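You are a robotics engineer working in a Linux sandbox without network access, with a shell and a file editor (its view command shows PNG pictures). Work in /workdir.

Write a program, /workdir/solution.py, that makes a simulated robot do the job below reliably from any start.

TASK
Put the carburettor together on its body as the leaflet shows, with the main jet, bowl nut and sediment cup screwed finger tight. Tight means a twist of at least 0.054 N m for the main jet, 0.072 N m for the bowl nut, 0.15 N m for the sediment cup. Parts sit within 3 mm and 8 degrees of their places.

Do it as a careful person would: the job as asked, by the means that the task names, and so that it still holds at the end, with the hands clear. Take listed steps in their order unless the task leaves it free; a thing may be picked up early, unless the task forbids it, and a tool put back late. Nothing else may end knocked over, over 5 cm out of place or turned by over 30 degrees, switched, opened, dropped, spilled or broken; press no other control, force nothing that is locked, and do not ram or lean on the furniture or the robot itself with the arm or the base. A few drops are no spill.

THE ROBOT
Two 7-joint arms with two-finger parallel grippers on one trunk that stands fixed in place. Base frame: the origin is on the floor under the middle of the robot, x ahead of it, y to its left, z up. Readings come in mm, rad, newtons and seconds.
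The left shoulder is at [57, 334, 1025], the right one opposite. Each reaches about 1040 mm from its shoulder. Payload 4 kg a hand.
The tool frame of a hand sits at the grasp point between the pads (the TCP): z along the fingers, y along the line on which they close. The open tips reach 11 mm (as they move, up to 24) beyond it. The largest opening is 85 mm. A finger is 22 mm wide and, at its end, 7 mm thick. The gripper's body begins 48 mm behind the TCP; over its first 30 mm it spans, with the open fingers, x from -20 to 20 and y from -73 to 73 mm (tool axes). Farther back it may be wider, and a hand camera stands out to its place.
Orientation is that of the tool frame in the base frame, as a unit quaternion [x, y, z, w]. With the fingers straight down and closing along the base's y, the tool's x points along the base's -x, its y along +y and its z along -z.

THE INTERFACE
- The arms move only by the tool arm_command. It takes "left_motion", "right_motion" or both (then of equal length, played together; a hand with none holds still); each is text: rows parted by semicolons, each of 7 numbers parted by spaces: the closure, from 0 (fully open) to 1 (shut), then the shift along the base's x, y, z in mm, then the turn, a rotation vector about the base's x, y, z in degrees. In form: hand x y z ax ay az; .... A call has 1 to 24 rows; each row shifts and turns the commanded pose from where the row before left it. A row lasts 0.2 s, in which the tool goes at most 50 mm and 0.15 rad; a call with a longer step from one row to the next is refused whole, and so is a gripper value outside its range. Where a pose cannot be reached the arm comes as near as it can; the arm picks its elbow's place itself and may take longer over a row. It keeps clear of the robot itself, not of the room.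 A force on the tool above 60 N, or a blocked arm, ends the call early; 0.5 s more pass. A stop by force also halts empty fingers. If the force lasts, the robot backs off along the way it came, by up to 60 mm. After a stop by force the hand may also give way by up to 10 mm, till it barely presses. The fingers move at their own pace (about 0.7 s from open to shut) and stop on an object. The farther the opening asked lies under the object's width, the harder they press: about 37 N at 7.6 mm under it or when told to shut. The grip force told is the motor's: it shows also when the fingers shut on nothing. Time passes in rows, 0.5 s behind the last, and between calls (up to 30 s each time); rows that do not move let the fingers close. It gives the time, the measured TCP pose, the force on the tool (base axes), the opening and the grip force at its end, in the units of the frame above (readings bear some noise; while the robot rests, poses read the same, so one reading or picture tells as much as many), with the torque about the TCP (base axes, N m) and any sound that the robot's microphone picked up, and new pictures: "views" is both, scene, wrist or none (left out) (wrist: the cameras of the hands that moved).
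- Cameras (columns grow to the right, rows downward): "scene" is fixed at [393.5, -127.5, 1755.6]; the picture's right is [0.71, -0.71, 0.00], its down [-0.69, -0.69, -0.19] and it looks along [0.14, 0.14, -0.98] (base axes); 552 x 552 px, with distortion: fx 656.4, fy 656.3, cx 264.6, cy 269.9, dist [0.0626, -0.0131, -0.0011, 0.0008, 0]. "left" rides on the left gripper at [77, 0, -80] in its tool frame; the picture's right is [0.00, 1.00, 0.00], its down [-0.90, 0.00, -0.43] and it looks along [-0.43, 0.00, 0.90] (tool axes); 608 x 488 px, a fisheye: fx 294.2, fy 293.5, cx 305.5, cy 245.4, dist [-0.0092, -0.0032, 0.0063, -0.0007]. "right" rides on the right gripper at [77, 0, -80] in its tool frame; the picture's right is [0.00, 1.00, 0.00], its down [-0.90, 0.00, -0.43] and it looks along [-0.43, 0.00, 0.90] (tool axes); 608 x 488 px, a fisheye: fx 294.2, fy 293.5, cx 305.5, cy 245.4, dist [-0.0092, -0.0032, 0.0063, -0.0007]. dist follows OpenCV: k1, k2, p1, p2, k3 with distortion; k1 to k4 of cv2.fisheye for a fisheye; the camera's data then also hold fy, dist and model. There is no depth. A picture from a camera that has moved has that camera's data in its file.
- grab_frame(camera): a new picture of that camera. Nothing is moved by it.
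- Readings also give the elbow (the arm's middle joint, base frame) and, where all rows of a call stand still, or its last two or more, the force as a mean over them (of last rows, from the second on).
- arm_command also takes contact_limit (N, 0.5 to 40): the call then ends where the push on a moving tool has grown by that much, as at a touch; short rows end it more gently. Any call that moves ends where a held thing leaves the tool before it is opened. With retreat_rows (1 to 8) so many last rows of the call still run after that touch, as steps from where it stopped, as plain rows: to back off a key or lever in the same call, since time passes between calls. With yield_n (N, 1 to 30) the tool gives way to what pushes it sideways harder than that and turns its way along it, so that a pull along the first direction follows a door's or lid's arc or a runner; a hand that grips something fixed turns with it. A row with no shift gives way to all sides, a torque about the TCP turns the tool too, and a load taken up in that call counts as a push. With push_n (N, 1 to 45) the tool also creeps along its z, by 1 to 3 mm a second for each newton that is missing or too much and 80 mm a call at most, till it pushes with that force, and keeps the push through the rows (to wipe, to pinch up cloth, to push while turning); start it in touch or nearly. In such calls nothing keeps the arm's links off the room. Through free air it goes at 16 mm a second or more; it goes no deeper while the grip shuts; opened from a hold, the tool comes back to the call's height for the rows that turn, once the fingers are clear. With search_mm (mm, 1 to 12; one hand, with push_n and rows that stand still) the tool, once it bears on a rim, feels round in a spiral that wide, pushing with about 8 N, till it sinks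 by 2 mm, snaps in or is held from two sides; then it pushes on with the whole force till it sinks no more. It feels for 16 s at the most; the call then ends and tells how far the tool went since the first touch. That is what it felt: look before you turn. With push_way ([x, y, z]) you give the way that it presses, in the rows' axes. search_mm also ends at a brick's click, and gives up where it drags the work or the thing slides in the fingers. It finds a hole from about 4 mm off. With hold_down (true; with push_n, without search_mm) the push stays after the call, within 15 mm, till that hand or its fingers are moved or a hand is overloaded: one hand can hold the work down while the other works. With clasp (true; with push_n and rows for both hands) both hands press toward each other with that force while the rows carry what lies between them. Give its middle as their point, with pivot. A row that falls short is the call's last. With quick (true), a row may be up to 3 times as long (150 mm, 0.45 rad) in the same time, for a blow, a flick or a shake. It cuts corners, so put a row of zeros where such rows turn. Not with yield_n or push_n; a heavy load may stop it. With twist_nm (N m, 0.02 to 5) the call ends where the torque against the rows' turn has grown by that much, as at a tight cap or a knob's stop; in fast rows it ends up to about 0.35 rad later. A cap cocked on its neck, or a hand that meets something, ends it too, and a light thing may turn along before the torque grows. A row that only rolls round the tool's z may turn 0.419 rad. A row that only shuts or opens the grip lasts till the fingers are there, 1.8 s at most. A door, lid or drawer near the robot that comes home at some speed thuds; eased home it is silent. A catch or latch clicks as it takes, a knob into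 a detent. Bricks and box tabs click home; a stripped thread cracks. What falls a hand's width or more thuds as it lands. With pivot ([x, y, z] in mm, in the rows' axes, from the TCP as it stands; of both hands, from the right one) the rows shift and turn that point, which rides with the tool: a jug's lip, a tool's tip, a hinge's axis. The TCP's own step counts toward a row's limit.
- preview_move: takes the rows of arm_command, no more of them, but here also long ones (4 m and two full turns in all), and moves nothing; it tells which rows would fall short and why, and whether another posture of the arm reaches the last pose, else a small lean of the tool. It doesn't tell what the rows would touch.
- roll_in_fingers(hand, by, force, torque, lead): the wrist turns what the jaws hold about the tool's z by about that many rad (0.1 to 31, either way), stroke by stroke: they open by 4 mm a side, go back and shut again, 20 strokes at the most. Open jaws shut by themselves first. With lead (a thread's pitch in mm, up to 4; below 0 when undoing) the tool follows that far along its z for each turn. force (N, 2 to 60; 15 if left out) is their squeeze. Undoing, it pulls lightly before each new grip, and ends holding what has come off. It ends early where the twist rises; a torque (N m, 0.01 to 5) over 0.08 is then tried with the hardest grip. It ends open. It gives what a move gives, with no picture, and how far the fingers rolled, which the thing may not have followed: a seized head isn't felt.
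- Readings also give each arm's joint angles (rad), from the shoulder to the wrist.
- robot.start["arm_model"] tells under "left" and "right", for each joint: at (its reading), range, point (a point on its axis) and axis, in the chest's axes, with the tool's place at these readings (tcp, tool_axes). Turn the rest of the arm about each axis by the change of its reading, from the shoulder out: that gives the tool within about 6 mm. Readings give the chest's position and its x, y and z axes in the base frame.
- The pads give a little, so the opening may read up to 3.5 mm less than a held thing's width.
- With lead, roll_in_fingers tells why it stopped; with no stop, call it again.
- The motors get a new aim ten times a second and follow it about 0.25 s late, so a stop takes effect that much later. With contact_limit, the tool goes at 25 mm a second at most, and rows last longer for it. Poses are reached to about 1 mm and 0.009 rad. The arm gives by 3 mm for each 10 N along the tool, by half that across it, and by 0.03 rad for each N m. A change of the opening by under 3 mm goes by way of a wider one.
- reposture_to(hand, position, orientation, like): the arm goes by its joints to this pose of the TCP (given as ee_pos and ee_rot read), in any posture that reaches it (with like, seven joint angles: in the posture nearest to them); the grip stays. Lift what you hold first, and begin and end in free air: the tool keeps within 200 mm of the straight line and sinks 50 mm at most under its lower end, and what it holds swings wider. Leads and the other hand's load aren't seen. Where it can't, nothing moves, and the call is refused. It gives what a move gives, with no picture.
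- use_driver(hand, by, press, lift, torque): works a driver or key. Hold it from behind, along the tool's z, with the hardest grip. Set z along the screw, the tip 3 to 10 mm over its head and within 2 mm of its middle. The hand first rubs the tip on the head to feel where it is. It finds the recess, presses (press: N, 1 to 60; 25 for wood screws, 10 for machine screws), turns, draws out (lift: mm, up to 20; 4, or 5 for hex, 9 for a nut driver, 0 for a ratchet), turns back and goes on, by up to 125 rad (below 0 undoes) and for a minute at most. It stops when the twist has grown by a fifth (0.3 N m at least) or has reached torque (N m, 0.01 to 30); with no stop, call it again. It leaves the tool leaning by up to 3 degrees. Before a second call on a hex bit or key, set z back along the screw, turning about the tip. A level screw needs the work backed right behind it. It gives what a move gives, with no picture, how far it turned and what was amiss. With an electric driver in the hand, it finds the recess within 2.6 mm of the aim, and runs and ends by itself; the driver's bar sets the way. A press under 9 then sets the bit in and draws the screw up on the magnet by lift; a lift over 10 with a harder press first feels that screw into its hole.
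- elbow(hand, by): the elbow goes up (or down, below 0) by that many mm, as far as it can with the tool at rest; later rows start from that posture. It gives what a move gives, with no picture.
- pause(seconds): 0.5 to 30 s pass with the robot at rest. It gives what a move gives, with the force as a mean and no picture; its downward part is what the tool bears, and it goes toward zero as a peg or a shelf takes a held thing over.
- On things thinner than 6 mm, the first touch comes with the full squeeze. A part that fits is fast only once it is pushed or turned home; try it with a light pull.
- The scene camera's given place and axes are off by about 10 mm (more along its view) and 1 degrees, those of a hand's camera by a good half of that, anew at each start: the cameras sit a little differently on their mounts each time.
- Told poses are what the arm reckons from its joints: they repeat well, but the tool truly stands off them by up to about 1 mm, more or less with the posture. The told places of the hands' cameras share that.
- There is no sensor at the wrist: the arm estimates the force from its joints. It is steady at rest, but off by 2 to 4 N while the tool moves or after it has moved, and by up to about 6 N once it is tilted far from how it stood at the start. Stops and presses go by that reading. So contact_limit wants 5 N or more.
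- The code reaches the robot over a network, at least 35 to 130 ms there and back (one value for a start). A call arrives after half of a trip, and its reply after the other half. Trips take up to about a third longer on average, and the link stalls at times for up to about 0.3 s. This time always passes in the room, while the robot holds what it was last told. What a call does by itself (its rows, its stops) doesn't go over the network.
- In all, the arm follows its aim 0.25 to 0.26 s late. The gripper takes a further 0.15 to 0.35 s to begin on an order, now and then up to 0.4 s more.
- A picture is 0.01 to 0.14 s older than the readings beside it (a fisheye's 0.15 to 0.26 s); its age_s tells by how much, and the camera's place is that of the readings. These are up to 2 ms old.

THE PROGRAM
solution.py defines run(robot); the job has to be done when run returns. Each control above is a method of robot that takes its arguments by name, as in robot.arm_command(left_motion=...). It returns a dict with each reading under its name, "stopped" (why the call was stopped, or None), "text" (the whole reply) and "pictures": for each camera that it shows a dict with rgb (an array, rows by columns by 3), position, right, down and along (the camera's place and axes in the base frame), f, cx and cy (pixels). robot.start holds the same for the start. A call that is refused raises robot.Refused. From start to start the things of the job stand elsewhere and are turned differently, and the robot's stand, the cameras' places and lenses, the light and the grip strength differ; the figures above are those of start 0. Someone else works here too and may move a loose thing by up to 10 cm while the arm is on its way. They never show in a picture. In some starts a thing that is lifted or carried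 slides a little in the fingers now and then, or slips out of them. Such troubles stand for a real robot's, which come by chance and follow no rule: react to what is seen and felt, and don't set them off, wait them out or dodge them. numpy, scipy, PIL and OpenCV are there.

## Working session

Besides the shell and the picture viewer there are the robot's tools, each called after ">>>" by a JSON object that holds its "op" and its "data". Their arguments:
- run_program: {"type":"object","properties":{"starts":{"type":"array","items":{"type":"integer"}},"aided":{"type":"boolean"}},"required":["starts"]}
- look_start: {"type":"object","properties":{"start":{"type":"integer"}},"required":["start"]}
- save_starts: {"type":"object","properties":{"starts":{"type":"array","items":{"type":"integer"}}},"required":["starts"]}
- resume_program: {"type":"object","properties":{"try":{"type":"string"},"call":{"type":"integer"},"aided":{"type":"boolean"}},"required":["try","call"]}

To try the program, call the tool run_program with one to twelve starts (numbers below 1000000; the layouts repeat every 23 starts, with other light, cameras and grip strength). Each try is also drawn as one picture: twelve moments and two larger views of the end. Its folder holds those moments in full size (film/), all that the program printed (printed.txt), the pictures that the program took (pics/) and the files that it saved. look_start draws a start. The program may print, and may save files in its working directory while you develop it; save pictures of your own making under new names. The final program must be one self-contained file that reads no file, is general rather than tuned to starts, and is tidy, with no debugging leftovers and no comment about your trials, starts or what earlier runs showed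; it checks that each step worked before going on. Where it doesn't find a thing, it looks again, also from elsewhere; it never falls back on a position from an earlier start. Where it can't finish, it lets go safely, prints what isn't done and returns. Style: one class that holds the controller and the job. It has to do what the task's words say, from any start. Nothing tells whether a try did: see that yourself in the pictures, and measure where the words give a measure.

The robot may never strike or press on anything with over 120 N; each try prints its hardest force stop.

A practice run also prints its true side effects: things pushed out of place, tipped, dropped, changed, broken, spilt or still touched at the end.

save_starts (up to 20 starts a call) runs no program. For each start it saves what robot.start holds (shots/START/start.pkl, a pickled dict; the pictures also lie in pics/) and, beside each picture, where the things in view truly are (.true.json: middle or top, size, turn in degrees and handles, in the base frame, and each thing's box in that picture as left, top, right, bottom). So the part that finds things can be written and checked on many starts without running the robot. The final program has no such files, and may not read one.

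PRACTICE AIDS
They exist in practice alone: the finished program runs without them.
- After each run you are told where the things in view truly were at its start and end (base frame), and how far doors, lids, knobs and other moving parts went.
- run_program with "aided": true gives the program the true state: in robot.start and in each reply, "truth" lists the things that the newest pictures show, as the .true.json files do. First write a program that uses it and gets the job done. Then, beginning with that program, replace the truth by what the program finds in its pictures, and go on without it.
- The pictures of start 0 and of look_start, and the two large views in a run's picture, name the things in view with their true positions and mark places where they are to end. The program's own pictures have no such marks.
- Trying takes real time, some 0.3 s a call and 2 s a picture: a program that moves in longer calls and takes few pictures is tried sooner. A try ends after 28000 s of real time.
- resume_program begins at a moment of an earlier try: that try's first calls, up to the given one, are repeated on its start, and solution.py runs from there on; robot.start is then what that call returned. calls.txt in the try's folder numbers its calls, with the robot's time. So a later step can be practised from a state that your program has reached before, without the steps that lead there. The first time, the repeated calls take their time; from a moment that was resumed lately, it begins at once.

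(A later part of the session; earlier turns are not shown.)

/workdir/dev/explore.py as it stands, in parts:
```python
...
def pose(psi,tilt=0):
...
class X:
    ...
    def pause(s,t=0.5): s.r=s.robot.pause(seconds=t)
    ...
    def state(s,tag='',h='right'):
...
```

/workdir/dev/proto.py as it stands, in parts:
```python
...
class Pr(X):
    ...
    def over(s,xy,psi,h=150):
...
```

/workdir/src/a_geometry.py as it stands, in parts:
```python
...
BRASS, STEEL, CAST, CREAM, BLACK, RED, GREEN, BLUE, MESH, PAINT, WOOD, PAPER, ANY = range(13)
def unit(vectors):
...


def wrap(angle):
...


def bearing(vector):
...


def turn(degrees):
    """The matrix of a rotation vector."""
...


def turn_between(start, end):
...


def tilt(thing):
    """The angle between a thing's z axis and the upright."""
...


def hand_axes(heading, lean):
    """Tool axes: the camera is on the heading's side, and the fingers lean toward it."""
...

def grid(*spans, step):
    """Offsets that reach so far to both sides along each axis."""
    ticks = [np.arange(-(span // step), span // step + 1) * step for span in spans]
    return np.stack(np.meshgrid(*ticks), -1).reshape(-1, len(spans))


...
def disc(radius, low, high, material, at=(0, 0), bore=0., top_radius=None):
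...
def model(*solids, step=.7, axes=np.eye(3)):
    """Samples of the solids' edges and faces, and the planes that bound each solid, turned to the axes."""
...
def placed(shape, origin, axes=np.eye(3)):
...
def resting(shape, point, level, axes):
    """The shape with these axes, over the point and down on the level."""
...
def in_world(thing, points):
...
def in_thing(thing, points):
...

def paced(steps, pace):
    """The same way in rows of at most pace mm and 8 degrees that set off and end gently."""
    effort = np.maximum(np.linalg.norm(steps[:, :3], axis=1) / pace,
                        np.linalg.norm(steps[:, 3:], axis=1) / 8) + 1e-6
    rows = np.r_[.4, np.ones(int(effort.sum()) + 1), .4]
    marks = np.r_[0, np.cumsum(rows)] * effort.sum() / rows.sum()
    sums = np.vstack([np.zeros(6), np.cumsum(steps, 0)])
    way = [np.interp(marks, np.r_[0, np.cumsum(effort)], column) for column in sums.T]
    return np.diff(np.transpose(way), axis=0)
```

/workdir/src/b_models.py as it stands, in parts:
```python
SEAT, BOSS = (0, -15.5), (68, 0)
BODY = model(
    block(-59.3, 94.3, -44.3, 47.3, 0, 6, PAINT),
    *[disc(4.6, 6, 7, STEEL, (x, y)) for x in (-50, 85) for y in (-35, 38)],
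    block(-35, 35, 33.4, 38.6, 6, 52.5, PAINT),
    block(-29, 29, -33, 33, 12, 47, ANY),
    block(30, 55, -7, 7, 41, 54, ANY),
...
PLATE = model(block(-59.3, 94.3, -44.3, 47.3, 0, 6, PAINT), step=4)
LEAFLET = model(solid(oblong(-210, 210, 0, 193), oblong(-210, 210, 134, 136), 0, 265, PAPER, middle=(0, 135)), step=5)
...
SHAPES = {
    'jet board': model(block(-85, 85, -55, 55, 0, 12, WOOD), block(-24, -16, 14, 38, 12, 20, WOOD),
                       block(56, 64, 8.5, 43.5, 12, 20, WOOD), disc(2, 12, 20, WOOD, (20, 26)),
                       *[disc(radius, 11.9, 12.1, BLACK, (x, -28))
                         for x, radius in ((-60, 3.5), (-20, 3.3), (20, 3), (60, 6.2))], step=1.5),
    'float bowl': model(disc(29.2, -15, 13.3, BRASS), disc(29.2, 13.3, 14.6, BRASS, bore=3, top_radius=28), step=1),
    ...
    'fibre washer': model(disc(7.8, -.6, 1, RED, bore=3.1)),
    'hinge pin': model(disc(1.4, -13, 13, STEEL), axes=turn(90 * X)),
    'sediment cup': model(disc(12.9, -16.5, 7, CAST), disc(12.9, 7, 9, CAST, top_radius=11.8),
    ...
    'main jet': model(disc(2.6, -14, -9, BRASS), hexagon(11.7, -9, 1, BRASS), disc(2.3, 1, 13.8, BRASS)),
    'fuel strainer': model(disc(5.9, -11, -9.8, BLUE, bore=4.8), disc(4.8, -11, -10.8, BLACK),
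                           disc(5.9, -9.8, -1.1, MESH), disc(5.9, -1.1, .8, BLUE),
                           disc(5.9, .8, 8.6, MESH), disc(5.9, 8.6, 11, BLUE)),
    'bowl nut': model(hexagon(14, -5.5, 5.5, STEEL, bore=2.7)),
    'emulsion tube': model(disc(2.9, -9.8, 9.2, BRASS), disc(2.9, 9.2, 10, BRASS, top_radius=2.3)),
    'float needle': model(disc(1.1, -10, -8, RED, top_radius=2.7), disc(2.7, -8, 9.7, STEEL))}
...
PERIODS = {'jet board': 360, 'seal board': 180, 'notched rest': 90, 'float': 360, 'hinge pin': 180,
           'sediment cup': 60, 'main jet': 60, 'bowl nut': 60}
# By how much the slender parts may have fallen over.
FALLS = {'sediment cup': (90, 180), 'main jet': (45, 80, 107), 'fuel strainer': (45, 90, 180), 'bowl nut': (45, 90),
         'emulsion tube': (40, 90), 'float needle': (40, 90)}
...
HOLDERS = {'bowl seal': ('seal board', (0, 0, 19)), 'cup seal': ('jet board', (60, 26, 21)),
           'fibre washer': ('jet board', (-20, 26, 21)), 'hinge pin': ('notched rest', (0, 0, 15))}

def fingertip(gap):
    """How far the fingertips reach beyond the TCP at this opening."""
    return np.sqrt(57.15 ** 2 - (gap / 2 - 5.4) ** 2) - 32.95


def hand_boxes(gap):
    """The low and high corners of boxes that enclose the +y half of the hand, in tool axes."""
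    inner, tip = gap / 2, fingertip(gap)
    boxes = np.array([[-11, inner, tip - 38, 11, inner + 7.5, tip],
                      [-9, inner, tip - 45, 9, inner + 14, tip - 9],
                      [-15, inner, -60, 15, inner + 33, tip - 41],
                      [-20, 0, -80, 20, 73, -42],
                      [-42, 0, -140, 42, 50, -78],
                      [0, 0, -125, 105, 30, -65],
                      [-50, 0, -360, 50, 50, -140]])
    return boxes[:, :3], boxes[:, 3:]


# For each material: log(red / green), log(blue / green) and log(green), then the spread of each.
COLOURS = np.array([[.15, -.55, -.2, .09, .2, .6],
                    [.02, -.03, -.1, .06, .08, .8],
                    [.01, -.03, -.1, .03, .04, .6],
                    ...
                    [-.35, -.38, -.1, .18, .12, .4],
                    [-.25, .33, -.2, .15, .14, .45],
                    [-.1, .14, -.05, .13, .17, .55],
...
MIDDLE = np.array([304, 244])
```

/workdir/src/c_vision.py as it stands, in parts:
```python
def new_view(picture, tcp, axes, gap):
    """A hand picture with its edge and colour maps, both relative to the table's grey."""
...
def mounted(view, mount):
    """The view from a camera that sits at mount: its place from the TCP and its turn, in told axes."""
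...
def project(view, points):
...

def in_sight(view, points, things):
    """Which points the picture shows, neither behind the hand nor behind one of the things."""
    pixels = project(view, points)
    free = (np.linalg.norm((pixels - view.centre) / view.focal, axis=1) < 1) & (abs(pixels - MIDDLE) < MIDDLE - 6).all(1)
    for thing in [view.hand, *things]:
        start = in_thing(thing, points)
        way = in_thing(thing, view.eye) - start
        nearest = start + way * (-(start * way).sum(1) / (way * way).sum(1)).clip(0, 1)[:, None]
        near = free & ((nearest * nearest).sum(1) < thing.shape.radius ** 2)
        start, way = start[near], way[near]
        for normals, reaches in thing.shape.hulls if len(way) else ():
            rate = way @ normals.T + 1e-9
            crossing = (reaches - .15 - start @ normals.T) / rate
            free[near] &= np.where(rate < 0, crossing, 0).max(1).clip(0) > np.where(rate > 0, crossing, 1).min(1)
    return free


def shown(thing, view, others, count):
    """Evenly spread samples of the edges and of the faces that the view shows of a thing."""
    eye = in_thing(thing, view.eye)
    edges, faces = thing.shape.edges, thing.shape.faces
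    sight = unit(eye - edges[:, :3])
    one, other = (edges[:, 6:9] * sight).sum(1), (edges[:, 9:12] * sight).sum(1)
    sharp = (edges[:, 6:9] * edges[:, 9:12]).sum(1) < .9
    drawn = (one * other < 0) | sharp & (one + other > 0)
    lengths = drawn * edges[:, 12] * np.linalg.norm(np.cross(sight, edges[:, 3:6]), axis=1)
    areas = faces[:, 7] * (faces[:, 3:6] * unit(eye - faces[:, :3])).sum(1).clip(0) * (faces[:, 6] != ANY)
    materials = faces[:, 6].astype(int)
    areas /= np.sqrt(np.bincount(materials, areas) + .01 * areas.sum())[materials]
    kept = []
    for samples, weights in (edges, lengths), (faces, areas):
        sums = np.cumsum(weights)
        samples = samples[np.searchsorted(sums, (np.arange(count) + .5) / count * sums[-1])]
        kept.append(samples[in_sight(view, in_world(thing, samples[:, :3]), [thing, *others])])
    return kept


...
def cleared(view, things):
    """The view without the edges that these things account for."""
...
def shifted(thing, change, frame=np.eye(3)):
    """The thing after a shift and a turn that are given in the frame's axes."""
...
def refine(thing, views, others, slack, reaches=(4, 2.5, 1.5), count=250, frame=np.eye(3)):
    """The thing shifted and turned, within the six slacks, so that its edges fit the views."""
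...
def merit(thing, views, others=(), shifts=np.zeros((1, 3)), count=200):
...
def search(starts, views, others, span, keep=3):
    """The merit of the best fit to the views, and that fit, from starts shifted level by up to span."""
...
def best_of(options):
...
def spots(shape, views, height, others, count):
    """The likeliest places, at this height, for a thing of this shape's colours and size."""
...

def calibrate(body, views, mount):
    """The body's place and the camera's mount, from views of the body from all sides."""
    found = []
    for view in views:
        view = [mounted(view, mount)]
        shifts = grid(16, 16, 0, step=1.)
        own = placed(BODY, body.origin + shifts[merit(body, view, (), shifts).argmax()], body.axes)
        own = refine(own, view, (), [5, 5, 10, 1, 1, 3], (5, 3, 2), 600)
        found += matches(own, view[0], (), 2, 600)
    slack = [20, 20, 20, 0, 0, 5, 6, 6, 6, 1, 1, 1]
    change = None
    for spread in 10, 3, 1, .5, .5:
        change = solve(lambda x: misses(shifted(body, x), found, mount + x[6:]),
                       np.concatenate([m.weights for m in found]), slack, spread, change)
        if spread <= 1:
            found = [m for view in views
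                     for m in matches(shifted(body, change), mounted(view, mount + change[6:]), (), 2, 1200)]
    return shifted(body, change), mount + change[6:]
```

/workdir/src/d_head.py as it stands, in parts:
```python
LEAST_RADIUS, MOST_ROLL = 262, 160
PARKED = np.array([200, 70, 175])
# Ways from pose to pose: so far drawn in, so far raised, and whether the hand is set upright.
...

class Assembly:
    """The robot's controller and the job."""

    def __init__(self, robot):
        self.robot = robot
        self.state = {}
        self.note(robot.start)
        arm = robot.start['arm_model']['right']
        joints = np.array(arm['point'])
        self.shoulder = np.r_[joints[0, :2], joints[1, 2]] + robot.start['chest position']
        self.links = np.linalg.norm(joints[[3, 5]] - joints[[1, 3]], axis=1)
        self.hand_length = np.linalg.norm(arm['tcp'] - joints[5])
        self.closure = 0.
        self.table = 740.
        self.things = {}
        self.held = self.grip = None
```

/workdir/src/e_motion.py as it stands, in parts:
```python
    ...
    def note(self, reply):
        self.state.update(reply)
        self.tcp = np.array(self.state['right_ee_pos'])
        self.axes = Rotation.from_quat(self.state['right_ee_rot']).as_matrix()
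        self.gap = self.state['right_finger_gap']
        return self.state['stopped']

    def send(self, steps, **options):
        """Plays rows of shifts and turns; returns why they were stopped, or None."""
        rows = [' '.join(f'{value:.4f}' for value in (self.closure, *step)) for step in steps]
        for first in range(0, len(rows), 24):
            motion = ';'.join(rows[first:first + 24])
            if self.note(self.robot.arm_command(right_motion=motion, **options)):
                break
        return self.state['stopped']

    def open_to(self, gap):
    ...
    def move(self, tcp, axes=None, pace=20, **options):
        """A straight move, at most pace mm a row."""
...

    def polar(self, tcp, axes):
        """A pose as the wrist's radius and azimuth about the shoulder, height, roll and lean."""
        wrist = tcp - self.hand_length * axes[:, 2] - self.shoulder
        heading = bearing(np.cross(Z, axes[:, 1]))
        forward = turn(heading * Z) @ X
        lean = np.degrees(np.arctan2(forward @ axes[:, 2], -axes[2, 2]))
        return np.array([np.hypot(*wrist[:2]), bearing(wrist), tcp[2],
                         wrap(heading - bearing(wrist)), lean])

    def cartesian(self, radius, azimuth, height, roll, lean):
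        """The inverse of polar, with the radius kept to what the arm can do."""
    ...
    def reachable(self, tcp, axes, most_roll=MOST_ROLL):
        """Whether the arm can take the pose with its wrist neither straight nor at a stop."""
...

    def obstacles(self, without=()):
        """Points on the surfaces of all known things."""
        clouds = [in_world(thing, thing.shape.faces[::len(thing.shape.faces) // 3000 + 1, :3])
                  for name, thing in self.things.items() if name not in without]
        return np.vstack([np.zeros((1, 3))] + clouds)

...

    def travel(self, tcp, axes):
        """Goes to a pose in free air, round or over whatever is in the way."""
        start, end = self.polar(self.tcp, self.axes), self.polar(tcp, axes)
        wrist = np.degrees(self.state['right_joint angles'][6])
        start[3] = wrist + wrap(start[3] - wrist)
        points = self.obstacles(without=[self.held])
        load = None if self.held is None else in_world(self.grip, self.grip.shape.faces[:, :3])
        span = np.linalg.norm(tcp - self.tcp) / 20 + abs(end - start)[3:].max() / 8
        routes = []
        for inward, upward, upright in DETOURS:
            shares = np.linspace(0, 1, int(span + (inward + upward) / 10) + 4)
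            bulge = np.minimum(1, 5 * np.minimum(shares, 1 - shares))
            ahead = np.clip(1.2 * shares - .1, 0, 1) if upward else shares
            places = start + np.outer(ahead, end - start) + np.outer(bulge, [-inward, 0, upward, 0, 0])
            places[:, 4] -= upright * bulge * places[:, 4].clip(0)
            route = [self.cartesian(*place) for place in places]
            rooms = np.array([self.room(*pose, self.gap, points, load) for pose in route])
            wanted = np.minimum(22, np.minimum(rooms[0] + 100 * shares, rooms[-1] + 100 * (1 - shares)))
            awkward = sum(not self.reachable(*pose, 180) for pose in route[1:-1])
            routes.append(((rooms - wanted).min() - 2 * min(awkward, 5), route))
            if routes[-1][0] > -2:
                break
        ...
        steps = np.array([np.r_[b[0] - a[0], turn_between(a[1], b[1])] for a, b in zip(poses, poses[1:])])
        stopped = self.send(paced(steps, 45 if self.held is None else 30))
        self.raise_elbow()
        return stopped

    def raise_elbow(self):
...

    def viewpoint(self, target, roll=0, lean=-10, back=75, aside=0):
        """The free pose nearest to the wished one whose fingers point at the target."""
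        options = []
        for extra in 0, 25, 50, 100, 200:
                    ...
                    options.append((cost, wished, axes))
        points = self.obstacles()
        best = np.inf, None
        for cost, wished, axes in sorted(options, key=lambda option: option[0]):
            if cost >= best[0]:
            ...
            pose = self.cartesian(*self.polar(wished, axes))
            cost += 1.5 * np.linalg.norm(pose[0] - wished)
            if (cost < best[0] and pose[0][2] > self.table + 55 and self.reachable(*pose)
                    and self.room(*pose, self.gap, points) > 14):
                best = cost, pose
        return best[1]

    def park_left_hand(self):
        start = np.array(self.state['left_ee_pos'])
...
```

View /workdir/v/a.png

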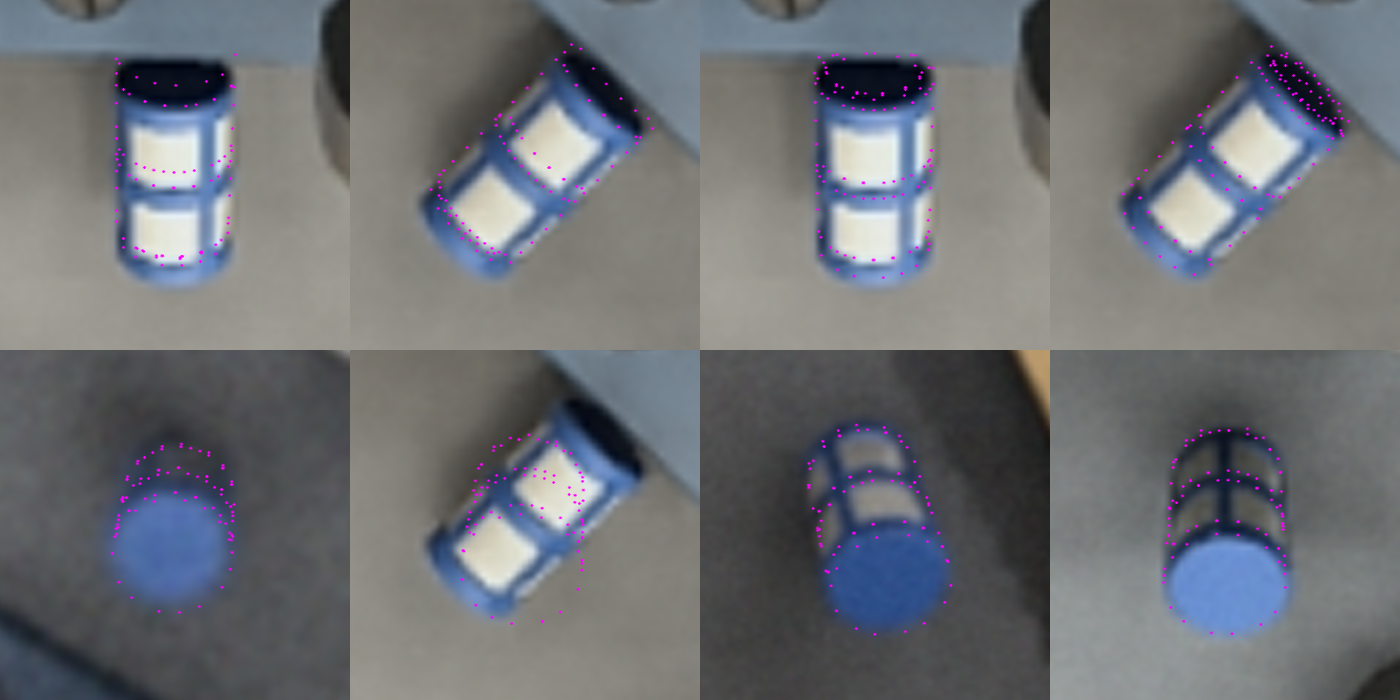

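```bash
cd /workdir; python3 - <<'E'
p='src/b_models.py'; s=open(p).read()
a=s.index("    'fuel strainer': model("); b=s.index("    'bowl nut': model")
s=s[:a]+"""    'fuel strainer': model(disc(5.9, -11, -9, BLUE), disc(5.9, -9, -1, MESH), disc(5.9, -1, 1, BLUE),
                           disc(5.9, 1, 9, MESH), disc(5.9, 9, 11, BLUE)),
"""+s[b:]
s=s.replace("FALLS = {'sediment cup': (90, 180), 'main jet': (45, 80, 107), 'fuel strainer': (45, 90, 180), 'bowl nut': (45, 90),","FALLS = {'sediment cup': (90,), 'main jet': (45, 80, 107), 'fuel strainer': (45, 90), 'bowl nut': (45, 90),")
s=s.replace("[-.25, .33, -.2, .15, .14, .45]","[-.27, .38, -.35, .15, .16, .65]")
a=s.index("\n\ndef fingertip")
s=s[:a]+'''

def part(seat, width, tips, entry, rest=None, floor=None, squeeze=0, ahead=0, aside=0,
         ways=range(0, 360, 10), keyed=False, pitch=0, twist=0):
    """How a part is held and put in. Heights are those of its middle, in the body's axes.

    seat: where it ends. entry: just clear of what it goes into. rest: where it comes to bear.
    floor: for a part that is let fall, the lowest that the fingertips may go instead.
    width, squeeze: its width in the grip and the opening asked. ways: headings to take it from.
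    tips: the fingertips' height on it. ahead, aside: its place between the pads.
    keyed: its x axis must end toward the body's front. pitch, twist: of its thread, and when it is tight.
    """
    return Record(**locals())


FLATS = range(30, 360, 60)
# The parts in the leaflet's order.
PARTS = {
    'emulsion tube': part((0, 0, 64), 5.9, tips=2, entry=90, floor=82),
    'main jet': part((0, 0, 89), 12, tips=-4.5, entry=94, rest=92, ways=FLATS, pitch=.8, twist=.054),
    'float needle': part((*SEAT, 64), 5.5, tips=4.5, entry=78.2, floor=83.7, ahead=4),
    'float': part((0, 0, 74), 46, tips=-4, entry=98, rest=74, squeeze=38, keyed=True,
                  ways=[way + off for way in (0, 180) for off in (0, -12, 12, -24, 24)]),
    'hinge pin': part((0, -19.7, 79), 26, tips=-4, entry=84.5, rest=79, ahead=5, ways=(0, 180), keyed=True),
    'bowl seal': part((0, 0, 61), 4.5, tips=-3.2, entry=86, floor=83, aside=26.95),
    'float bowl': part((0, 0, 77), 58.5, tips=-5, entry=98, rest=77, squeeze=50),
    'fibre washer': part((0, 0, 93), 16, tips=-2.5, entry=104, rest=94.5),
    'bowl nut': part((0, 0, 100), 14, tips=-3, entry=108.5, rest=104.5, ways=FLATS, pitch=.8, twist=.072),
    'fuel strainer': part((*BOSS, 71), 12, tips=2, entry=79, rest=71),
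    'cup seal': part((*BOSS, 61), 27, tips=-3, entry=69, rest=63, squeeze=23),
    'sediment cup': part((*BOSS, 78.8), 25.8, tips=-6.5, entry=98.5, rest=82.5, pitch=1.25, twist=.15)}
'''+s[a:]
s=s.replace("    return boxes[:, :3], boxes[:, 3:]\n","    return boxes[:, :3], boxes[:, 3:]\n\n\n# How much more room each of these boxes is given than the fingers' ends.\nMARGINS = np.array([0, 0, 2, 4, 4, 4, 4])\n")
open(p,'w').write(s)

p='src/a_geometry.py'; s=open(p).read()
s=s.replace('''def grid(''','''def heading_and_lean(axes):
    """The inverse of hand_axes."""
    forward = unit(np.cross(Z, axes[:, 1]))
    return bearing(forward), np.degrees(np.arctan2(forward @ axes[:, 2], -axes[2, 2]))


def grid(''')
s=s.replace('''def paced(''','''def grip_on(thing, tcp, axes):
    """The thing as it lies in the axes of a hand at this pose."""
    return placed(thing.shape, (thing.origin - tcp) @ axes, axes.T @ thing.axes)


def carried(grip, tcp, axes):
    return placed(grip.shape, tcp + axes @ grip.origin, axes @ grip.axes)


def holding(grip, origin, axes):
    """The pose of the hand that holds a thing at this origin and with these axes."""
    axes = axes @ grip.axes.T
    return origin - axes @ grip.origin, axes


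def paced(''')
open(p,'w').write(s)

p='src/e_motion.py'; s=open(p).read()
s=s.replace('''        heading = bearing(np.cross(Z, axes[:, 1]))
        forward = turn(heading * Z) @ X
        lean = np.degrees(np.arctan2(forward @ axes[:, 2], -axes[2, 2]))
        return np.array([np.hypot(*wrist[:2]), bearing(wrist), tcp[2],
                         wrap(heading - bearing(wrist)), lean])''','''        heading, lean = heading_and_lean(axes)
        return np.array([np.hypot(*wrist[:2]), bearing(wrist), tcp[2], wrap(heading - bearing(wrist)), lean])''')
a=s.index("    def obstacles"); b=s.index("    def travel")
s=s[:a]+'''    def others(self, name=None):
        return [thing for key, thing in self.things.items() if key not in (name, self.held)]

    def obstacles(self, name=None):
        """Points on the surfaces of all known things but this one and the held one."""
        return np.vstack([np.zeros((1, 3))] + [in_world(thing, thing.shape.points) for thing in self.others(name)])

    def room(self, tcp, axes, gap, points, grip=None):
        """The least distance from the hand, and a thing in its grip, to the points."""
        local = (points - tcp) @ axes
        low, high = hand_boxes(gap)
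        mirrored = np.c_[local[:, 0], abs(local[:, 1]), local[:, 2]]
        boxes = [(mirrored, *box) for box in zip(low, high, MARGINS)]
        if grip is not None:
            load = in_world(grip, grip.shape.points)
            boxes.append((local, load.min(0), load.max(0), 0))
        squares = [(np.maximum(np.maximum(low - cloud, cloud - high), 0) ** 2).sum(1) for cloud, low, high, _ in boxes]
        return min(np.sqrt(square.min()) - box[3] for square, box in zip(squares, boxes))

    def over_table(self, tcp, axes, gap):
        """The least height of the hand over the table."""
        low, high = hand_boxes(gap)
        low[:, 1] = -high[:, 1]
        return tcp[2] - self.table + (np.minimum(low * axes[2], high * axes[2]).sum(1) - MARGINS).min()

'''+s[b:]
s=s.replace('''        points = self.obstacles(without=[self.held])
        load = None if self.held is None else in_world(self.grip, self.grip.shape.faces[:, :3])
''','''        points = self.obstacles()[::5]
''').replace("self.room(*pose, self.gap, points, load)","self.room(*pose, self.gap, points, self.grip)")
s=s.replace('''        stopped = self.send(paced(steps, 45 if self.held is None else 30))
        self.raise_elbow()
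        return stopped
''','''        if self.send(paced(steps, 45 if self.held is None else 30)):
            raise Mishap('the hand was stopped on its way')
        self.raise_elbow()
''')
s=s.replace('''        points = self.obstacles()
        best = np.inf, None''','''        points, others = self.obstacles()[::5], [self.things[name] for name in self.things if name == 'leaflet']
        best = np.inf, None''') if 0 else s
s=s.replace('''    def viewpoint(self, target, roll=0, lean=-10, back=75, aside=0):
        """The free pose nearest to the wished one whose fingers point at the target."""''','''    def viewpoint(self, target, roll=0, lean=-10, back=75, aside=0, name=None):
        """The free pose nearest to the wished one whose fingers point at the target, with nothing between."""''')
s=s.replace("        points = self.obstacles()\n        best = np.inf, None","        points, others = self.obstacles()[::5], self.others(name)\n        best = np.inf, None")
s=s.replace('''            cost += 1.5 * np.linalg.norm(pose[0] - wished)
            if (cost < best[0] and pose[0][2] > self.table + 55 and self.reachable(*pose)
                    and self.room(*pose, self.gap, points) > 14):
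                best = cost, pose
''','''            cost += 1.5 * np.linalg.norm(pose[0] - wished)
            if cost < best[0] and self.over_table(*pose, self.gap) > 25 and self.reachable(*pose):
                if name is not None:
                    cost += 60 * hidden(pose[0] + pose[1] @ CAMERA, target + grid(3, 3, 3, step=3), others).mean()
                if cost < best[0] and self.room(*pose, self.gap, points) > 12:
                    best = cost, pose
''')
s=s.replace('''            if self.note(self.robot.arm_command(right_motion=motion, **options)):
                break
        return self.state['stopped']
''','''            if self.note(self.robot.arm_command(right_motion=motion, **options)):
                break
        return self.state['stopped']
''')
s=s.replace('''    def polar(self''','''    def feel_to(self, tcp, axes=None):
        """A slow move that ends at a touch; returns how far short it ended."""
        self.move(tcp, axes, pace=2, contact_limit=6)
        return np.linalg.norm(tcp - self.tcp)

    def steer(self, tcp, axes, point, within):
        """Takes a pose so that this point in the tool's axes is within so many mm, closer than shifts alone can."""
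        for _ in range(14):
            lever = self.axes @ point
            shift = tcp - self.tcp
            miss = (shift + axes @ point - lever) * [1, 1, 0]
            if np.linalg.norm(miss) < within and abs(shift[2]) < .7:
                return
            if np.linalg.norm(shift[:2]) > .8 or abs(shift[2]) > .7:
                step = np.r_[.7 * shift, 0, 0, 0]
            elif np.linalg.norm(turn_between(self.axes, axes)[:2]) > 1.5:
                step = np.r_[miss, turn_between(self.axes, axes) / 2]
            else:
                step = np.r_[0, 0, 0, np.degrees(.8 * np.cross(lever, miss)[:2] / (lever @ lever)), 0]
            self.send([step])

    def polar(self''')
s=s.replace('''        self.gap = self.state['right_finger_gap']
''','''        self.gap = self.state['right_finger_gap']
        if self.held is not None and self.closure > 0 and self.gap < 85 * (1 - self.closure) + 1.5:
            self.drop()
            raise Mishap('the part slipped out of the fingers')
''') if 0 else s
open(p,'w').write(s)

p='src/c_vision.py'; s=open(p).read()
a=s.index('def in_sight'); b=s.index('def shown')
s=s[:a]+'''def hidden(eye, points, things):
    """Which points lie behind or in one of the things, as seen from the eye."""
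    behind = np.zeros(len(points), bool)
    for thing in things:
        start = in_thing(thing, points)
        way = in_thing(thing, eye) - start
        nearest = start + way * (-(start * way).sum(1) / (way * way).sum(1)).clip(0, 1)[:, None]
        near = ~behind & ((nearest * nearest).sum(1) < thing.shape.radius ** 2)
        start, way = start[near], way[near]
        for normals, reaches in thing.shape.hulls if len(way) else ():
            rate = way @ normals.T + 1e-9
            crossing = (reaches - .15 - start @ normals.T) / rate
            behind[near] |= np.where(rate < 0, crossing, 0).max(1).clip(0) < np.where(rate > 0, crossing, 1).min(1)
    return behind


def in_sight(view, points, things):
    """Which points the picture shows, neither behind the hand nor behind one of the things."""
    pixels = project(view, points)
    inside = (np.linalg.norm((pixels - view.centre) / view.focal, axis=1) < 1) & (abs(pixels - MIDDLE) < MIDDLE - 6).all(1)
    return inside & ~hidden(view.eye, points, [view.hand, *things])


'''+s[b:]
s=s.replace("def calibrate(body, views, mount):\n    \"\"\"The body's place and the camera's mount, from views of the body from all sides.\"\"\"","def calibrate(body, views, mount, rise=20):\n    \"\"\"The body's place, at most about rise higher or lower, and the camera's mount, from views of the body.\"\"\"")
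s=s.replace("slack = [20, 20, 20, 0, 0, 5,","slack = [20, 20, rise, 0, 0, 5,")
open(p,'w').write(s)

p='src/d_head.py'; s=open(p).read()
s=s.replace("PARKED =","CAMERA = np.array([77, 0, -80])\nPARKED =")
s=s.replace('''

class Assembly:''','''# The table's sides in the body's axes, and places from which to look it over.
TABLE_SIDES = -475, 510, -220, 270
STATIONS = [(337, -60), (207, -60), (17, -100), (-173, -60), (-303, -60)]
MORE_STATIONS = [(-300, 130), (330, 130), (-420, 20), (450, 20), (-110, -150), (140, -150), (-200, 200), (230, 200)]
# Merits from which a fit is worth a closer look, is believed, and is beyond doubt.
POSSIBLE, LIKELY, SURE = .12, .2, .36
PLAY, HOVER, TRIES = 11, 22, 5


class Mishap(Exception):
    """Something went wrong that another try may mend."""


class Assembly:''')
s=s.replace("        self.things = {}\n","        self.mount = None\n        self.things = {}\n        self.views = []\n")
open(p,'w').write(s)
E
cat > src/f_finding.py <<'E'

    # ---- finding things ----

    def picture(self):
        self.note(self.robot.pause(seconds=.5))
        picture = self.robot.grab_frame(camera='right')['pictures']['right']
        view = new_view(picture, self.tcp, self.axes, self.gap)
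        if self.mount is None:
            self.mount = np.r_[(picture['position'] - self.tcp) @ view.told, 0, 0, 0]
        return mounted(view, self.mount)

    def look(self, target, *wish, **options):
        self.travel(*self.viewpoint(target, *wish, **options))
        return self.picture()

    def look_over(self, station):
        return self.look(in_world(self.things['body'], [*station, 0]), lean=10, back=150)

    def find_body(self):
        """Finds the body, and the leaflet behind it, from high above."""
        self.move(np.r_[self.tcp[:2], max(self.tcp[2], self.table + 320)])
        for azimuth, lean in (5, 20), (-35, 20), (45, 20), (20, 35), (-20, 35), (0, 0):
            self.travel(*self.cartesian(330, azimuth, self.table + 320, 0, lean))
            views = [self.picture()]
            attitudes = [turn(way * Z) for way in range(0, 360, 15)]
            fits = [search([placed(BODY, point - axes @ [17, 0, 6], axes) for axes in attitudes], views, [], 50, 5)
                    for point in spots(PLATE, views, self.table + 6, [], 4)]
            if fits and best_of(fits)[0] > .28:
                body = self.things['body'] = best_of(fits)[1]
                starts = [placed(LEAFLET, in_world(body, [x, 85, 0]), body.axes) for x in range(-180, 181, 60)]
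                self.things['leaflet'] = search(starts, views, [body], 60, 4)[1]
                return
        raise Mishap('the body is not to be seen')

    def survey(self):
        """Learns where the camera sits on the hand, how high the body stands and where all things are."""
        middle = in_world(self.things['body'], [17, 0, 55])
        views = [self.look(middle, roll, lean, 85, aside) for roll, lean, aside in (
            (0, 10, 0), (-75, 30, 45), (-150, -10, -20), (0, -20, -55), (75, 30, -45), (150, -10, 20))]
        self.things['body'], self.mount = calibrate(self.things['body'], views, self.mount)
        if merit(self.things['body'], [mounted(view, self.mount) for view in views])[0] < LIKELY:
            raise Mishap('the body does not look as it should')
        self.touch_post()
        self.open_to(85)
        views += [self.look_over(station) for station in STATIONS]
        body, self.mount = calibrate(self.things['body'], views, self.mount, rise=0)
        self.views = [mounted(view, self.mount) for view in views]
        leaflet = resting(LEAFLET, self.things['leaflet'].origin, self.table, self.things['leaflet'].axes)
        self.things = {'body': body, 'leaflet': search([leaflet], self.views, [body], 18)[1]}
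        for name in SHAPES:
            for guess in self.guesses(name, self.views)[:1]:
                self.things[name] = guess

    def touch_post(self):
        """Feels the height of the body's post with the shut fingers."""
        body = self.things['body']
        top = in_world(body, [0, 0, 80])
        poses = [(top - axes @ [-7, 0, fingertip(0)], axes)
                 for axes in (hand_axes(bearing(body.axes[:, 1]), lean) for lean in range(15))]
        tcp, axes = next(pose for pose in poses if self.reachable(pose[0] + 15 * Z, pose[1]))
        self.open_to(0)
        self.travel(tcp + 15 * Z, axes)
        self.move(tcp + 5 * Z, axes)
        self.feel_to(tcp - 5 * Z, axes)
        self.note(self.robot.pause(seconds=.5))
        rise = self.tcp[2] - tcp[2] - 4 * np.hypot(*axes[:2, 2])
        if abs(rise) < 4:
            body.origin[2] += rise
        self.table = body.origin[2]
        self.move(tcp + 25 * Z)

    def levels(self, name, point, reach):
        """The heights of the table and of what else could bear a part near the point."""
        heights = [self.table]
        for other in self.others(name) if name in PARTS else ():
            faces = other.shape.faces
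            faces = faces[(faces[:, 3:6] @ other.axes[2] > .95) & (faces[:, 6] != ANY)]
            tops = in_world(other, faces[:, :3])
            near = np.linalg.norm(tops[:, :2] - point[:2], axis=1) < reach
            for height in np.unique(tops[near, 2].round(1)):
                if faces[near & (abs(tops[:, 2] - height) < .5), 7].sum() > 50:
                    heights.append(height)
        return heights

    def fit(self, name, point, views, span):
        """The merit of the best fit of a thing near the point, in any way it can rest, and that fit."""
        shape, others = SHAPES[name], self.others(name)
        views = sorted(views, key=lambda view: np.linalg.norm(view.eye - point)
                       + 500 * (not in_sight(view, point[None] + 10 * Z, others)[0]))[:3]
        fits = []
        holder = self.things.get(HOLDERS[name][0]) if name in HOLDERS else None
        if holder is not None and np.linalg.norm(in_thing(holder, point) - HOLDERS[name][1]) < span:
            home = in_world(holder, HOLDERS[name][1])
            fits.append(search([placed(shape, home, holder.axes @ turn(way * Z)) for way in (0, 90)], views, others, 4))
            if fits[0][0] > LIKELY:
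                return fits[0]
        views = [cleared(view, others) for view in views]
        levels = self.levels(name, point, min(shape.radius, 20) + span / 2)
        spacing = 10 if np.linalg.norm(views[0].eye - point) < 200 else 20
        for fall in 0, *FALLS.get(name, ()):
            starts = [resting(shape, point, level, turn(way * Z) @ turn(fall * Y))
                      for way in range(0, 360 if fall else PERIODS.get(name, 1), spacing) for level in levels]
            fits.append(search(starts, views, others, span, 5))
            if fits[0][0] > SURE:
                break
        return best_of(fits)

    def guesses(self, name, views, wrong=()):
        """Where the views may show a thing, the likeliest first, but for places known to be wrong."""
        shape, others = SHAPES[name], self.others(name)
        points = spots(shape, [cleared(view, others) for view in views], self.table + 10, others, 20)
        left, right, front, back = TABLE_SIDES
        points = [point for point, (x, y, _) in zip(points, in_thing(self.things['body'], np.reshape(points, (-1, 3))))
                  if left < x < right and front < y < back]
        home = name in HOLDERS and HOLDERS[name][0] in self.things
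        if home:
            points.insert(0, in_world(self.things[HOLDERS[name][0]], HOLDERS[name][1]))
        fits = []
        for point in [point for point in points if all(np.linalg.norm(point - other) > 12 for other in wrong)][:8]:
            fits.append(self.fit(name, point, views, max(12, .4 * shape.radius)))
            if fits[-1][0] > (LIKELY if home else SURE + .2 * (name not in FALLS)):
                return [fits[-1][1]]
        return [thing for worth, thing in sorted(fits, key=lambda fit: -fit[0]) if worth > POSSIBLE]

    def look_closely(self, name, point):
        """Looks at a place from two sides and notes the part if it is there; returns the views."""
        self.things.pop(name, None)
        roll = self.polar(self.tcp, self.axes)[3]
        views = [self.look(point, side * np.copysign(40, roll), -5, 70, name=name) for side in (1, -1)]
        if name in HOLDERS and HOLDERS[name][0] in self.things:
            self.refit(HOLDERS[name][0], views)
        worth, thing = self.fit(name, point, views, 10)
        if worth > LIKELY:
            self.things[name] = thing
        return views

    def refit(self, name, views):
        """Brings a known thing that the views show up to date, or forgets it if it has gone."""
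        thing, others = self.things[name], self.others(name)
        worth, self.things[name] = search([thing], views, others, 4)
        if worth < POSSIBLE:
            del self.things[name]

    def locate(self, name):
        """Finds a part where it was last seen, else near there, else anywhere on the table."""
        self.open_to(max(self.gap, 60))
        last = self.things[name].origin if name in self.things else None
        stations, views, wrong = MORE_STATIONS + STATIONS, [], []
        if last is not None:
            views = self.look_closely(name, last)
            wrong.append(last)
            near = in_thing(self.things['body'], last)[:2]
            stations = [near] + sorted(stations, key=lambda station: np.linalg.norm(station - near))
        for station in stations:
            if name in self.things:
                return
            views = views[-2:] + [self.look_over(station)]
            for missing in name in HOLDERS and [HOLDERS[name][0]] or []:
                for guess in [] if missing in self.things else self.guesses(missing, views)[:1]:
                    self.things[missing] = guess
            for guess in self.guesses(name, views, wrong)[:2]:
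                self.look_closely(name, guess.origin)
                if name in self.things:
                    return
                wrong.append(guess.origin)
        raise Mishap('it is not to be found')
E
cat > src/g_job.py <<'E'

    # ---- taking and carrying parts ----

    def seat_pose(self, name, grip, height, body=None):
        """The pose of the hand that holds a part upright over its seat, with its middle at this height."""
        body, spec = body or self.things['body'], PARTS[name]
        spin = bearing(body.axes[:, 1]) - (180 if spec.keyed else heading_and_lean(grip.axes.T)[0])
        return holding(grip, in_world(body, [*spec.seat[:2], height]), turn(spin * Z))

    def fits_seat(self, name, grip):
        """Whether a part in this grip can go straight to its seat."""
        heading, lean = heading_and_lean(grip.axes.T)
        return (abs(lean) < 10.5 and (not PARTS[name].keyed or abs(wrap(heading - 180)) < 15)
                and self.reachable(*self.seat_pose(name, grip, PARTS[name].entry + 12)))

    def pin_grip(self, grip):
        """The pin is round about the line on which the fingers close, so any lean will do at its seat."""
        grips = [placed(grip.shape, grip.origin, hand_axes(180, lean).T) for lean in range(11)]
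        return next((grip for grip in grips if self.fits_seat('hinge pin', grip)), grips[0])

    def can_stand(self, grip, width):
        """Whether the hand stays clear of the table when it stands the part in this grip upright."""
        foot = resting(grip.shape, np.zeros(2), self.table, np.eye(3))
        return self.over_table(*holding(grip, foot.origin, foot.axes), width) > -.08 * width

    def choose_grasp(self, name):
        """The best pose to take a part in, and whether it can go straight to its seat then."""
        thing, spec = self.things[name], PARTS[name]
        upright = tilt(thing) < 15
        headings = bearing(thing.axes[:, 0]) + np.array(spec.ways) if upright else bearing(thing.axes[:, 2]) + np.array([0, 180])
        azimuth = bearing(thing.origin - self.shoulder)
        bottom, top = np.percentile(thing.shape.points[:, 2], [0, 100])
        holds = [(0, spec.tips, spec.ahead), (3, max(spec.tips, bottom + .7), spec.ahead)]
        holds += [(12 + abs(ahead) + abs(raised), spec.tips + raised, ahead)
                  for raised in (-3, 0, 3, 6) for ahead in (0, -4, 4, -6.5, 6.5, -8.5, 8.5) if name not in HOLDERS]
        options = sorted(
            (cost + upright * abs(lean) + abs(wrap(heading - azimuth)) / 40, heading, lean, tips, ahead, side)
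            for heading in headings for lean in LEANS for cost, tips, ahead in holds for side in {spec.aside, -spec.aside})
        points = self.obstacles(name)
        points = points[np.linalg.norm(points - thing.origin, axis=1) < 350]
        points = np.vstack([points[::5], points[np.linalg.norm(points - thing.origin, axis=1) < 45], np.zeros(3)])
        best = np.inf, None, None
        for cost, heading, lean, tips, ahead, side in options:
            if cost >= best[0]:
                break
            axes = hand_axes(heading, lean)
            tcp = in_world(thing, tips * Z) - axes @ [ahead, side, fingertip(spec.width)]
            grip = grip_on(thing, tcp, axes)
            spine = in_world(grip, np.arange(tips, top, .25)[:, None] * Z)
            overlap = ((abs(spine[:, 0]) < 11) & (spine[:, 2] < fingertip(spec.width) + .01)).sum() / 4
            if self.over_table(tcp, axes, spec.width) < .5 or overlap < min(3.5, (top - bottom) / 3):
                continue
            direct = name == 'hinge pin' or upright and (tips, ahead) in [hold[1:] for hold in holds[:2]] and self.fits_seat(name, grip)
            if not direct:
                cost += 40 + 2 * max(0, 6 - overlap) + (0 if self.can_stand(grip, spec.width) else 60 + abs(lean))
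            poses = [(tcp - back * axes[:, 2], axes) for back in (0, 12, 25)] + [(tcp + 25 * Z, axes)]
            if cost < best[0] and all(self.reachable(*pose) for pose in poses):
                room = min(self.room(*pose, gap, points) for pose, gap in
                           [(poses[0], spec.width), (poses[3], spec.width)] + [(pose, spec.width + PLAY) for pose in poses[:3]])
                cost += 5 * max(0, 4 - room)
                if room > .4 and cost < best[0]:
                    best = cost, grip, direct
        if best[1] is None:
            raise Mishap('the hand cannot get at it')
        return best[1:]

    def pick(self, name, grip):
        thing, spec, others = self.things[name], PARTS[name], self.others(name)
        tcp, axes = holding(grip, thing.origin, thing.axes)
        back = fingertip(spec.width) + 8 - in_world(grip, grip.shape.points)[:, 2].min()
        self.travel(tcp - (back + 12) * axes[:, 2], axes)
        self.open_to(spec.width + PLAY)
        self.move(tcp - back * axes[:, 2], axes)
        views = [self.picture()]
        thing = refine(thing, views, others, [1, 1, 0, 0, 0, 2])
        if merit(thing, views, others)[0] < POSSIBLE:
            raise Mishap('it has been moved')
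        tcp, axes = holding(grip, thing.origin, thing.axes)
        if self.feel_to(tcp, axes) > 2.5:
            raise Mishap('the fingers met something')
        if np.linalg.norm((tcp - self.tcp)[:2]) > .5:
            self.move(np.r_[tcp[:2], self.tcp[2]])
        self.open_to(spec.squeeze)
        self.note(self.robot.pause(seconds=.5))
        if not -3.5 < self.gap - spec.width < 3:
            raise Mishap('the fingers missed it')
        del self.things[name]
        self.held, self.grip = name, grip_on(thing, self.tcp, self.axes)
        self.grip.origin[1] = grip.origin[1]
        if name == 'hinge pin':
            self.grip = self.pin_grip(self.grip)
        self.move(self.tcp + 6 * Z, pace=2)
        self.move(self.tcp + 19 * Z, pace=7)

    def see_grip(self):
        """Takes a picture, learns from it how the part sits in the fingers now, and returns it."""
        view = self.picture()
        thing = refine(carried(self.grip, self.tcp, self.axes), [view], self.others(), [1, .2, .1, .3, 1.5, 1], frame=self.axes)
        self.grip = grip_on(thing, self.tcp, self.axes)
        return view

    def set_down(self):
        """Puts the held part on a free place in easy reach: upright if the grip allows it, else as it lay."""
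        name, grip = self.held, self.grip
        attitude = grip.axes.T if self.can_stand(grip, self.gap) else self.axes
        heading, lean = heading_and_lean(attitude)
        points, body = self.obstacles()[::5], self.things['body']
        options = []
        for point in in_world(body, grid(380, 100, 0, step=20.) + [17, -70, 0]):
            space = np.linalg.norm((points - point)[:, :2], axis=1).min() - grip.shape.radius
            cost = (max(0, 50 - space) * 3 + np.linalg.norm((point - self.tcp)[:2]) / 10
                    + max(0, abs(np.linalg.norm((point - self.shoulder)[:2]) - 490) - 130))
            options += [(cost + abs(abs(roll) - 90) / 3, point, roll) for roll in range(-150, 151, 30) if space > 15]
        for _, point, roll in sorted(options, key=lambda option: option[0]):
            axes = turn((bearing(point - self.shoulder) + roll - heading) * Z) @ attitude
            thing = resting(grip.shape, point, self.table, axes @ grip.axes)
            tcp = holding(grip, thing.origin, thing.axes)[0]
            if all(self.reachable(place, axes) and self.room(place, axes, self.gap + PLAY, points) > 10
                   for place in (tcp, tcp + 25 * Z, tcp - 30 * axes[:, 2])):
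                break
        else:
            raise Mishap('there is no place to put it down')
        self.travel(tcp + 25 * Z, axes)
        self.feel_to(tcp - 4 * Z, axes)
        self.release(PLAY)
        self.move(self.tcp - 30 * axes[:, 2], pace=6)

    def release(self, play):
        """Opens the fingers by so much and notes the part where it was let go."""
        self.things[self.held] = carried(self.grip, self.tcp, self.axes)
        self.held = self.grip = None
        self.open_to(self.gap + play)

    def fetch(self, name):
        """Gets a part into a grip that suits its seat, putting it down in between if need be."""
        for _ in range(4):
            self.locate(name)
            grip, direct = self.choose_grasp(name)
            self.pick(name, grip)
            self.see_grip()
            if direct:
                return
            self.set_down()
        raise Mishap('it will not stand')

    # ---- putting parts in ----

    def insert(self, name):
        """Lowers the held part into its seat as far as the fingers can take it."""
        spec, body = PARTS[name], self.things['body']
        self.travel(*self.seat_pose(name, self.grip, spec.entry + HOVER))
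        for attempt in range(TRIES):
            for height in (8, 1.2) if attempt == 0 else (1.2,):
                view = self.see_grip()
                covers = self.others('body') + [carried(self.grip, self.tcp, self.axes)]
                body = refine(body, [view], covers, [1, 1, 0, 0, 0, 0], count=900)
                tcp, axes = self.seat_pose(name, self.grip, spec.entry + height, body)
                self.feel_to(tcp, axes)
            foot = in_world(self.grip, self.grip.shape.points[:, 2].min() * Z)
            self.steer(tcp, axes, foot * [not spec.aside, not spec.aside, 1], .2)
            if spec.floor:
                depth = self.over_table(self.tcp, self.axes, self.gap) - spec.floor
                short = self.feel_to(self.tcp - depth * Z) if depth > .7 else 0
            else:
                self.feel_to(self.tcp - (spec.entry + 3.2 - spec.rest) * Z)
                short = carried(self.grip, self.tcp, self.axes).origin[2] - self.table - spec.rest
            if short < 1.3:
                return
            self.move(np.r_[self.tcp[:2], tcp[2] + 1], pace=4)
        raise Mishap('it does not go in')

    def screw(self, name):
        """Rolls the part down its thread until it is tight."""
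        spec, body = PARTS[name], self.things['body']
        self.things[name] = placed(SHAPES[name], in_world(body, spec.seat), body.axes)
        self.held = self.grip = None
        axis = self.tcp + fingertip(self.gap) * self.axes[:, 2]
        left = 2 * np.pi * (1.3 * (spec.rest - spec.seat[2]) / spec.pitch + 1)
        while left > 0:
            reply = self.robot.roll_in_fingers(hand='right', by=4 * np.pi, force=15, torque=1.7 * spec.twist, lead=spec.pitch)
            self.note(reply)
            self.closure = 1 - self.gap / 85
            left -= 4 * np.pi
            if 'stopped:' in reply['text'].split('fingers rolled')[-1]:
                break
            self.move(np.r_[(axis - fingertip(spec.width) * self.axes[:, 2])[:2], self.tcp[2]])
        self.twist(name)

    def twist(self, name):
        """Turns the part on as hard as the fingers can; returns the twist that it bore."""
        spec = PARTS[name]
        self.open_to(0)
        self.send([np.r_[0, 0, 0, 6 * self.axes[:, 2]]] * 10)
        torques = []
        for gap in 0, spec.width + PLAY:
            self.open_to(gap)
            self.note(self.robot.pause(seconds=.5))
            torques.append(self.state['right_ft_torque'] @ self.axes[:, 2])
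        return abs(torques[0] - torques[1])

    def seated(self, name):
        """Whether pictures show the part in its seat."""
        spec, body, others = PARTS[name], self.things['body'], self.others(name)
        seat = placed(SHAPES[name], in_world(body, spec.seat), body.axes @ turn(-90 * Z))
        self.things[name] = seat
        if name == 'emulsion tube':
            return True
        spins = range(0, 60, 10) if PERIODS.get(name) == 60 else [0]
        starts = [shifted(seat, np.r_[0, 0, 0, spin * Z]) for spin in spins]
        views = []
        for roll in -70, 70:
            views.append(self.look(seat.origin, roll, 10, 70, name=name))
            fits = [refine(start, views, others, [.5, .5, 1, 2, 2, 5]) for start in starts]
            worth, thing = best_of([(merit(fit, views, others)[0], fit) for fit in fits])
            self.report(name, worth, thing, seat, views)
        return True

    def assemble(self, name):
        """Puts one part in and makes sure of it."""
        spec = PARTS[name]
        self.fetch(name)
        self.insert(name)
        if spec.pitch:
            self.screw(name)
        else:
            self.release(4 if spec.floor else 8)
        self.move(self.tcp + 35 * Z, pace=7)
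        if not self.seated(name):
            raise Mishap('it is not in its seat')

    def recover(self):
        """After a mishap: puts down what the hand holds, and gets it clear."""
        if self.held is not None:
            self.move(self.tcp + 25 * Z, pace=7)
            self.set_down()
        else:
            self.open_to(self.gap + 4)
            self.move(self.tcp - 30 * self.axes[:, 2], pace=7)

    def step(self, name):
        for _ in range(TRIES):
            try:
                return self.assemble(name)
            except Mishap as mishap:
                print(f'{name}: {mishap}')
                self.recover()
        raise Mishap(f'the {name} could not be put in')

    def run(self):
        self.park_left_hand()
        self.find_body()
        self.survey()
        for name in PARTS:
            self.step(name)
        self.move(self.tcp + 80 * Z)


def run(robot):
    Assembly(robot).run()
E
sed -i 's/^PLAY, HOVER, TRIES = .*/&\nLEANS = *range(-35, -10, 5), *range(-10, 11, 2), *range(15, 66, 5)/' src/d_head.py
git -C /workdir status >/dev/null 2>&1 || echo nogit; mv src/h_collect.py old/; head -5 runs/022_start18/calls.txt; tail -3 runs/022_start18/calls.txt | cut -c1-200
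```

```text
nogit
1 2.7 s arm_command
2 8.8 s reposture_to
3 10.6 s arm_command
4 11.7 s arm_command
5 12.5 s arm_command
585 1040.5 s roll_in_fingers
586 1041.6 s pause
587 1041.7 s grab_frame
```

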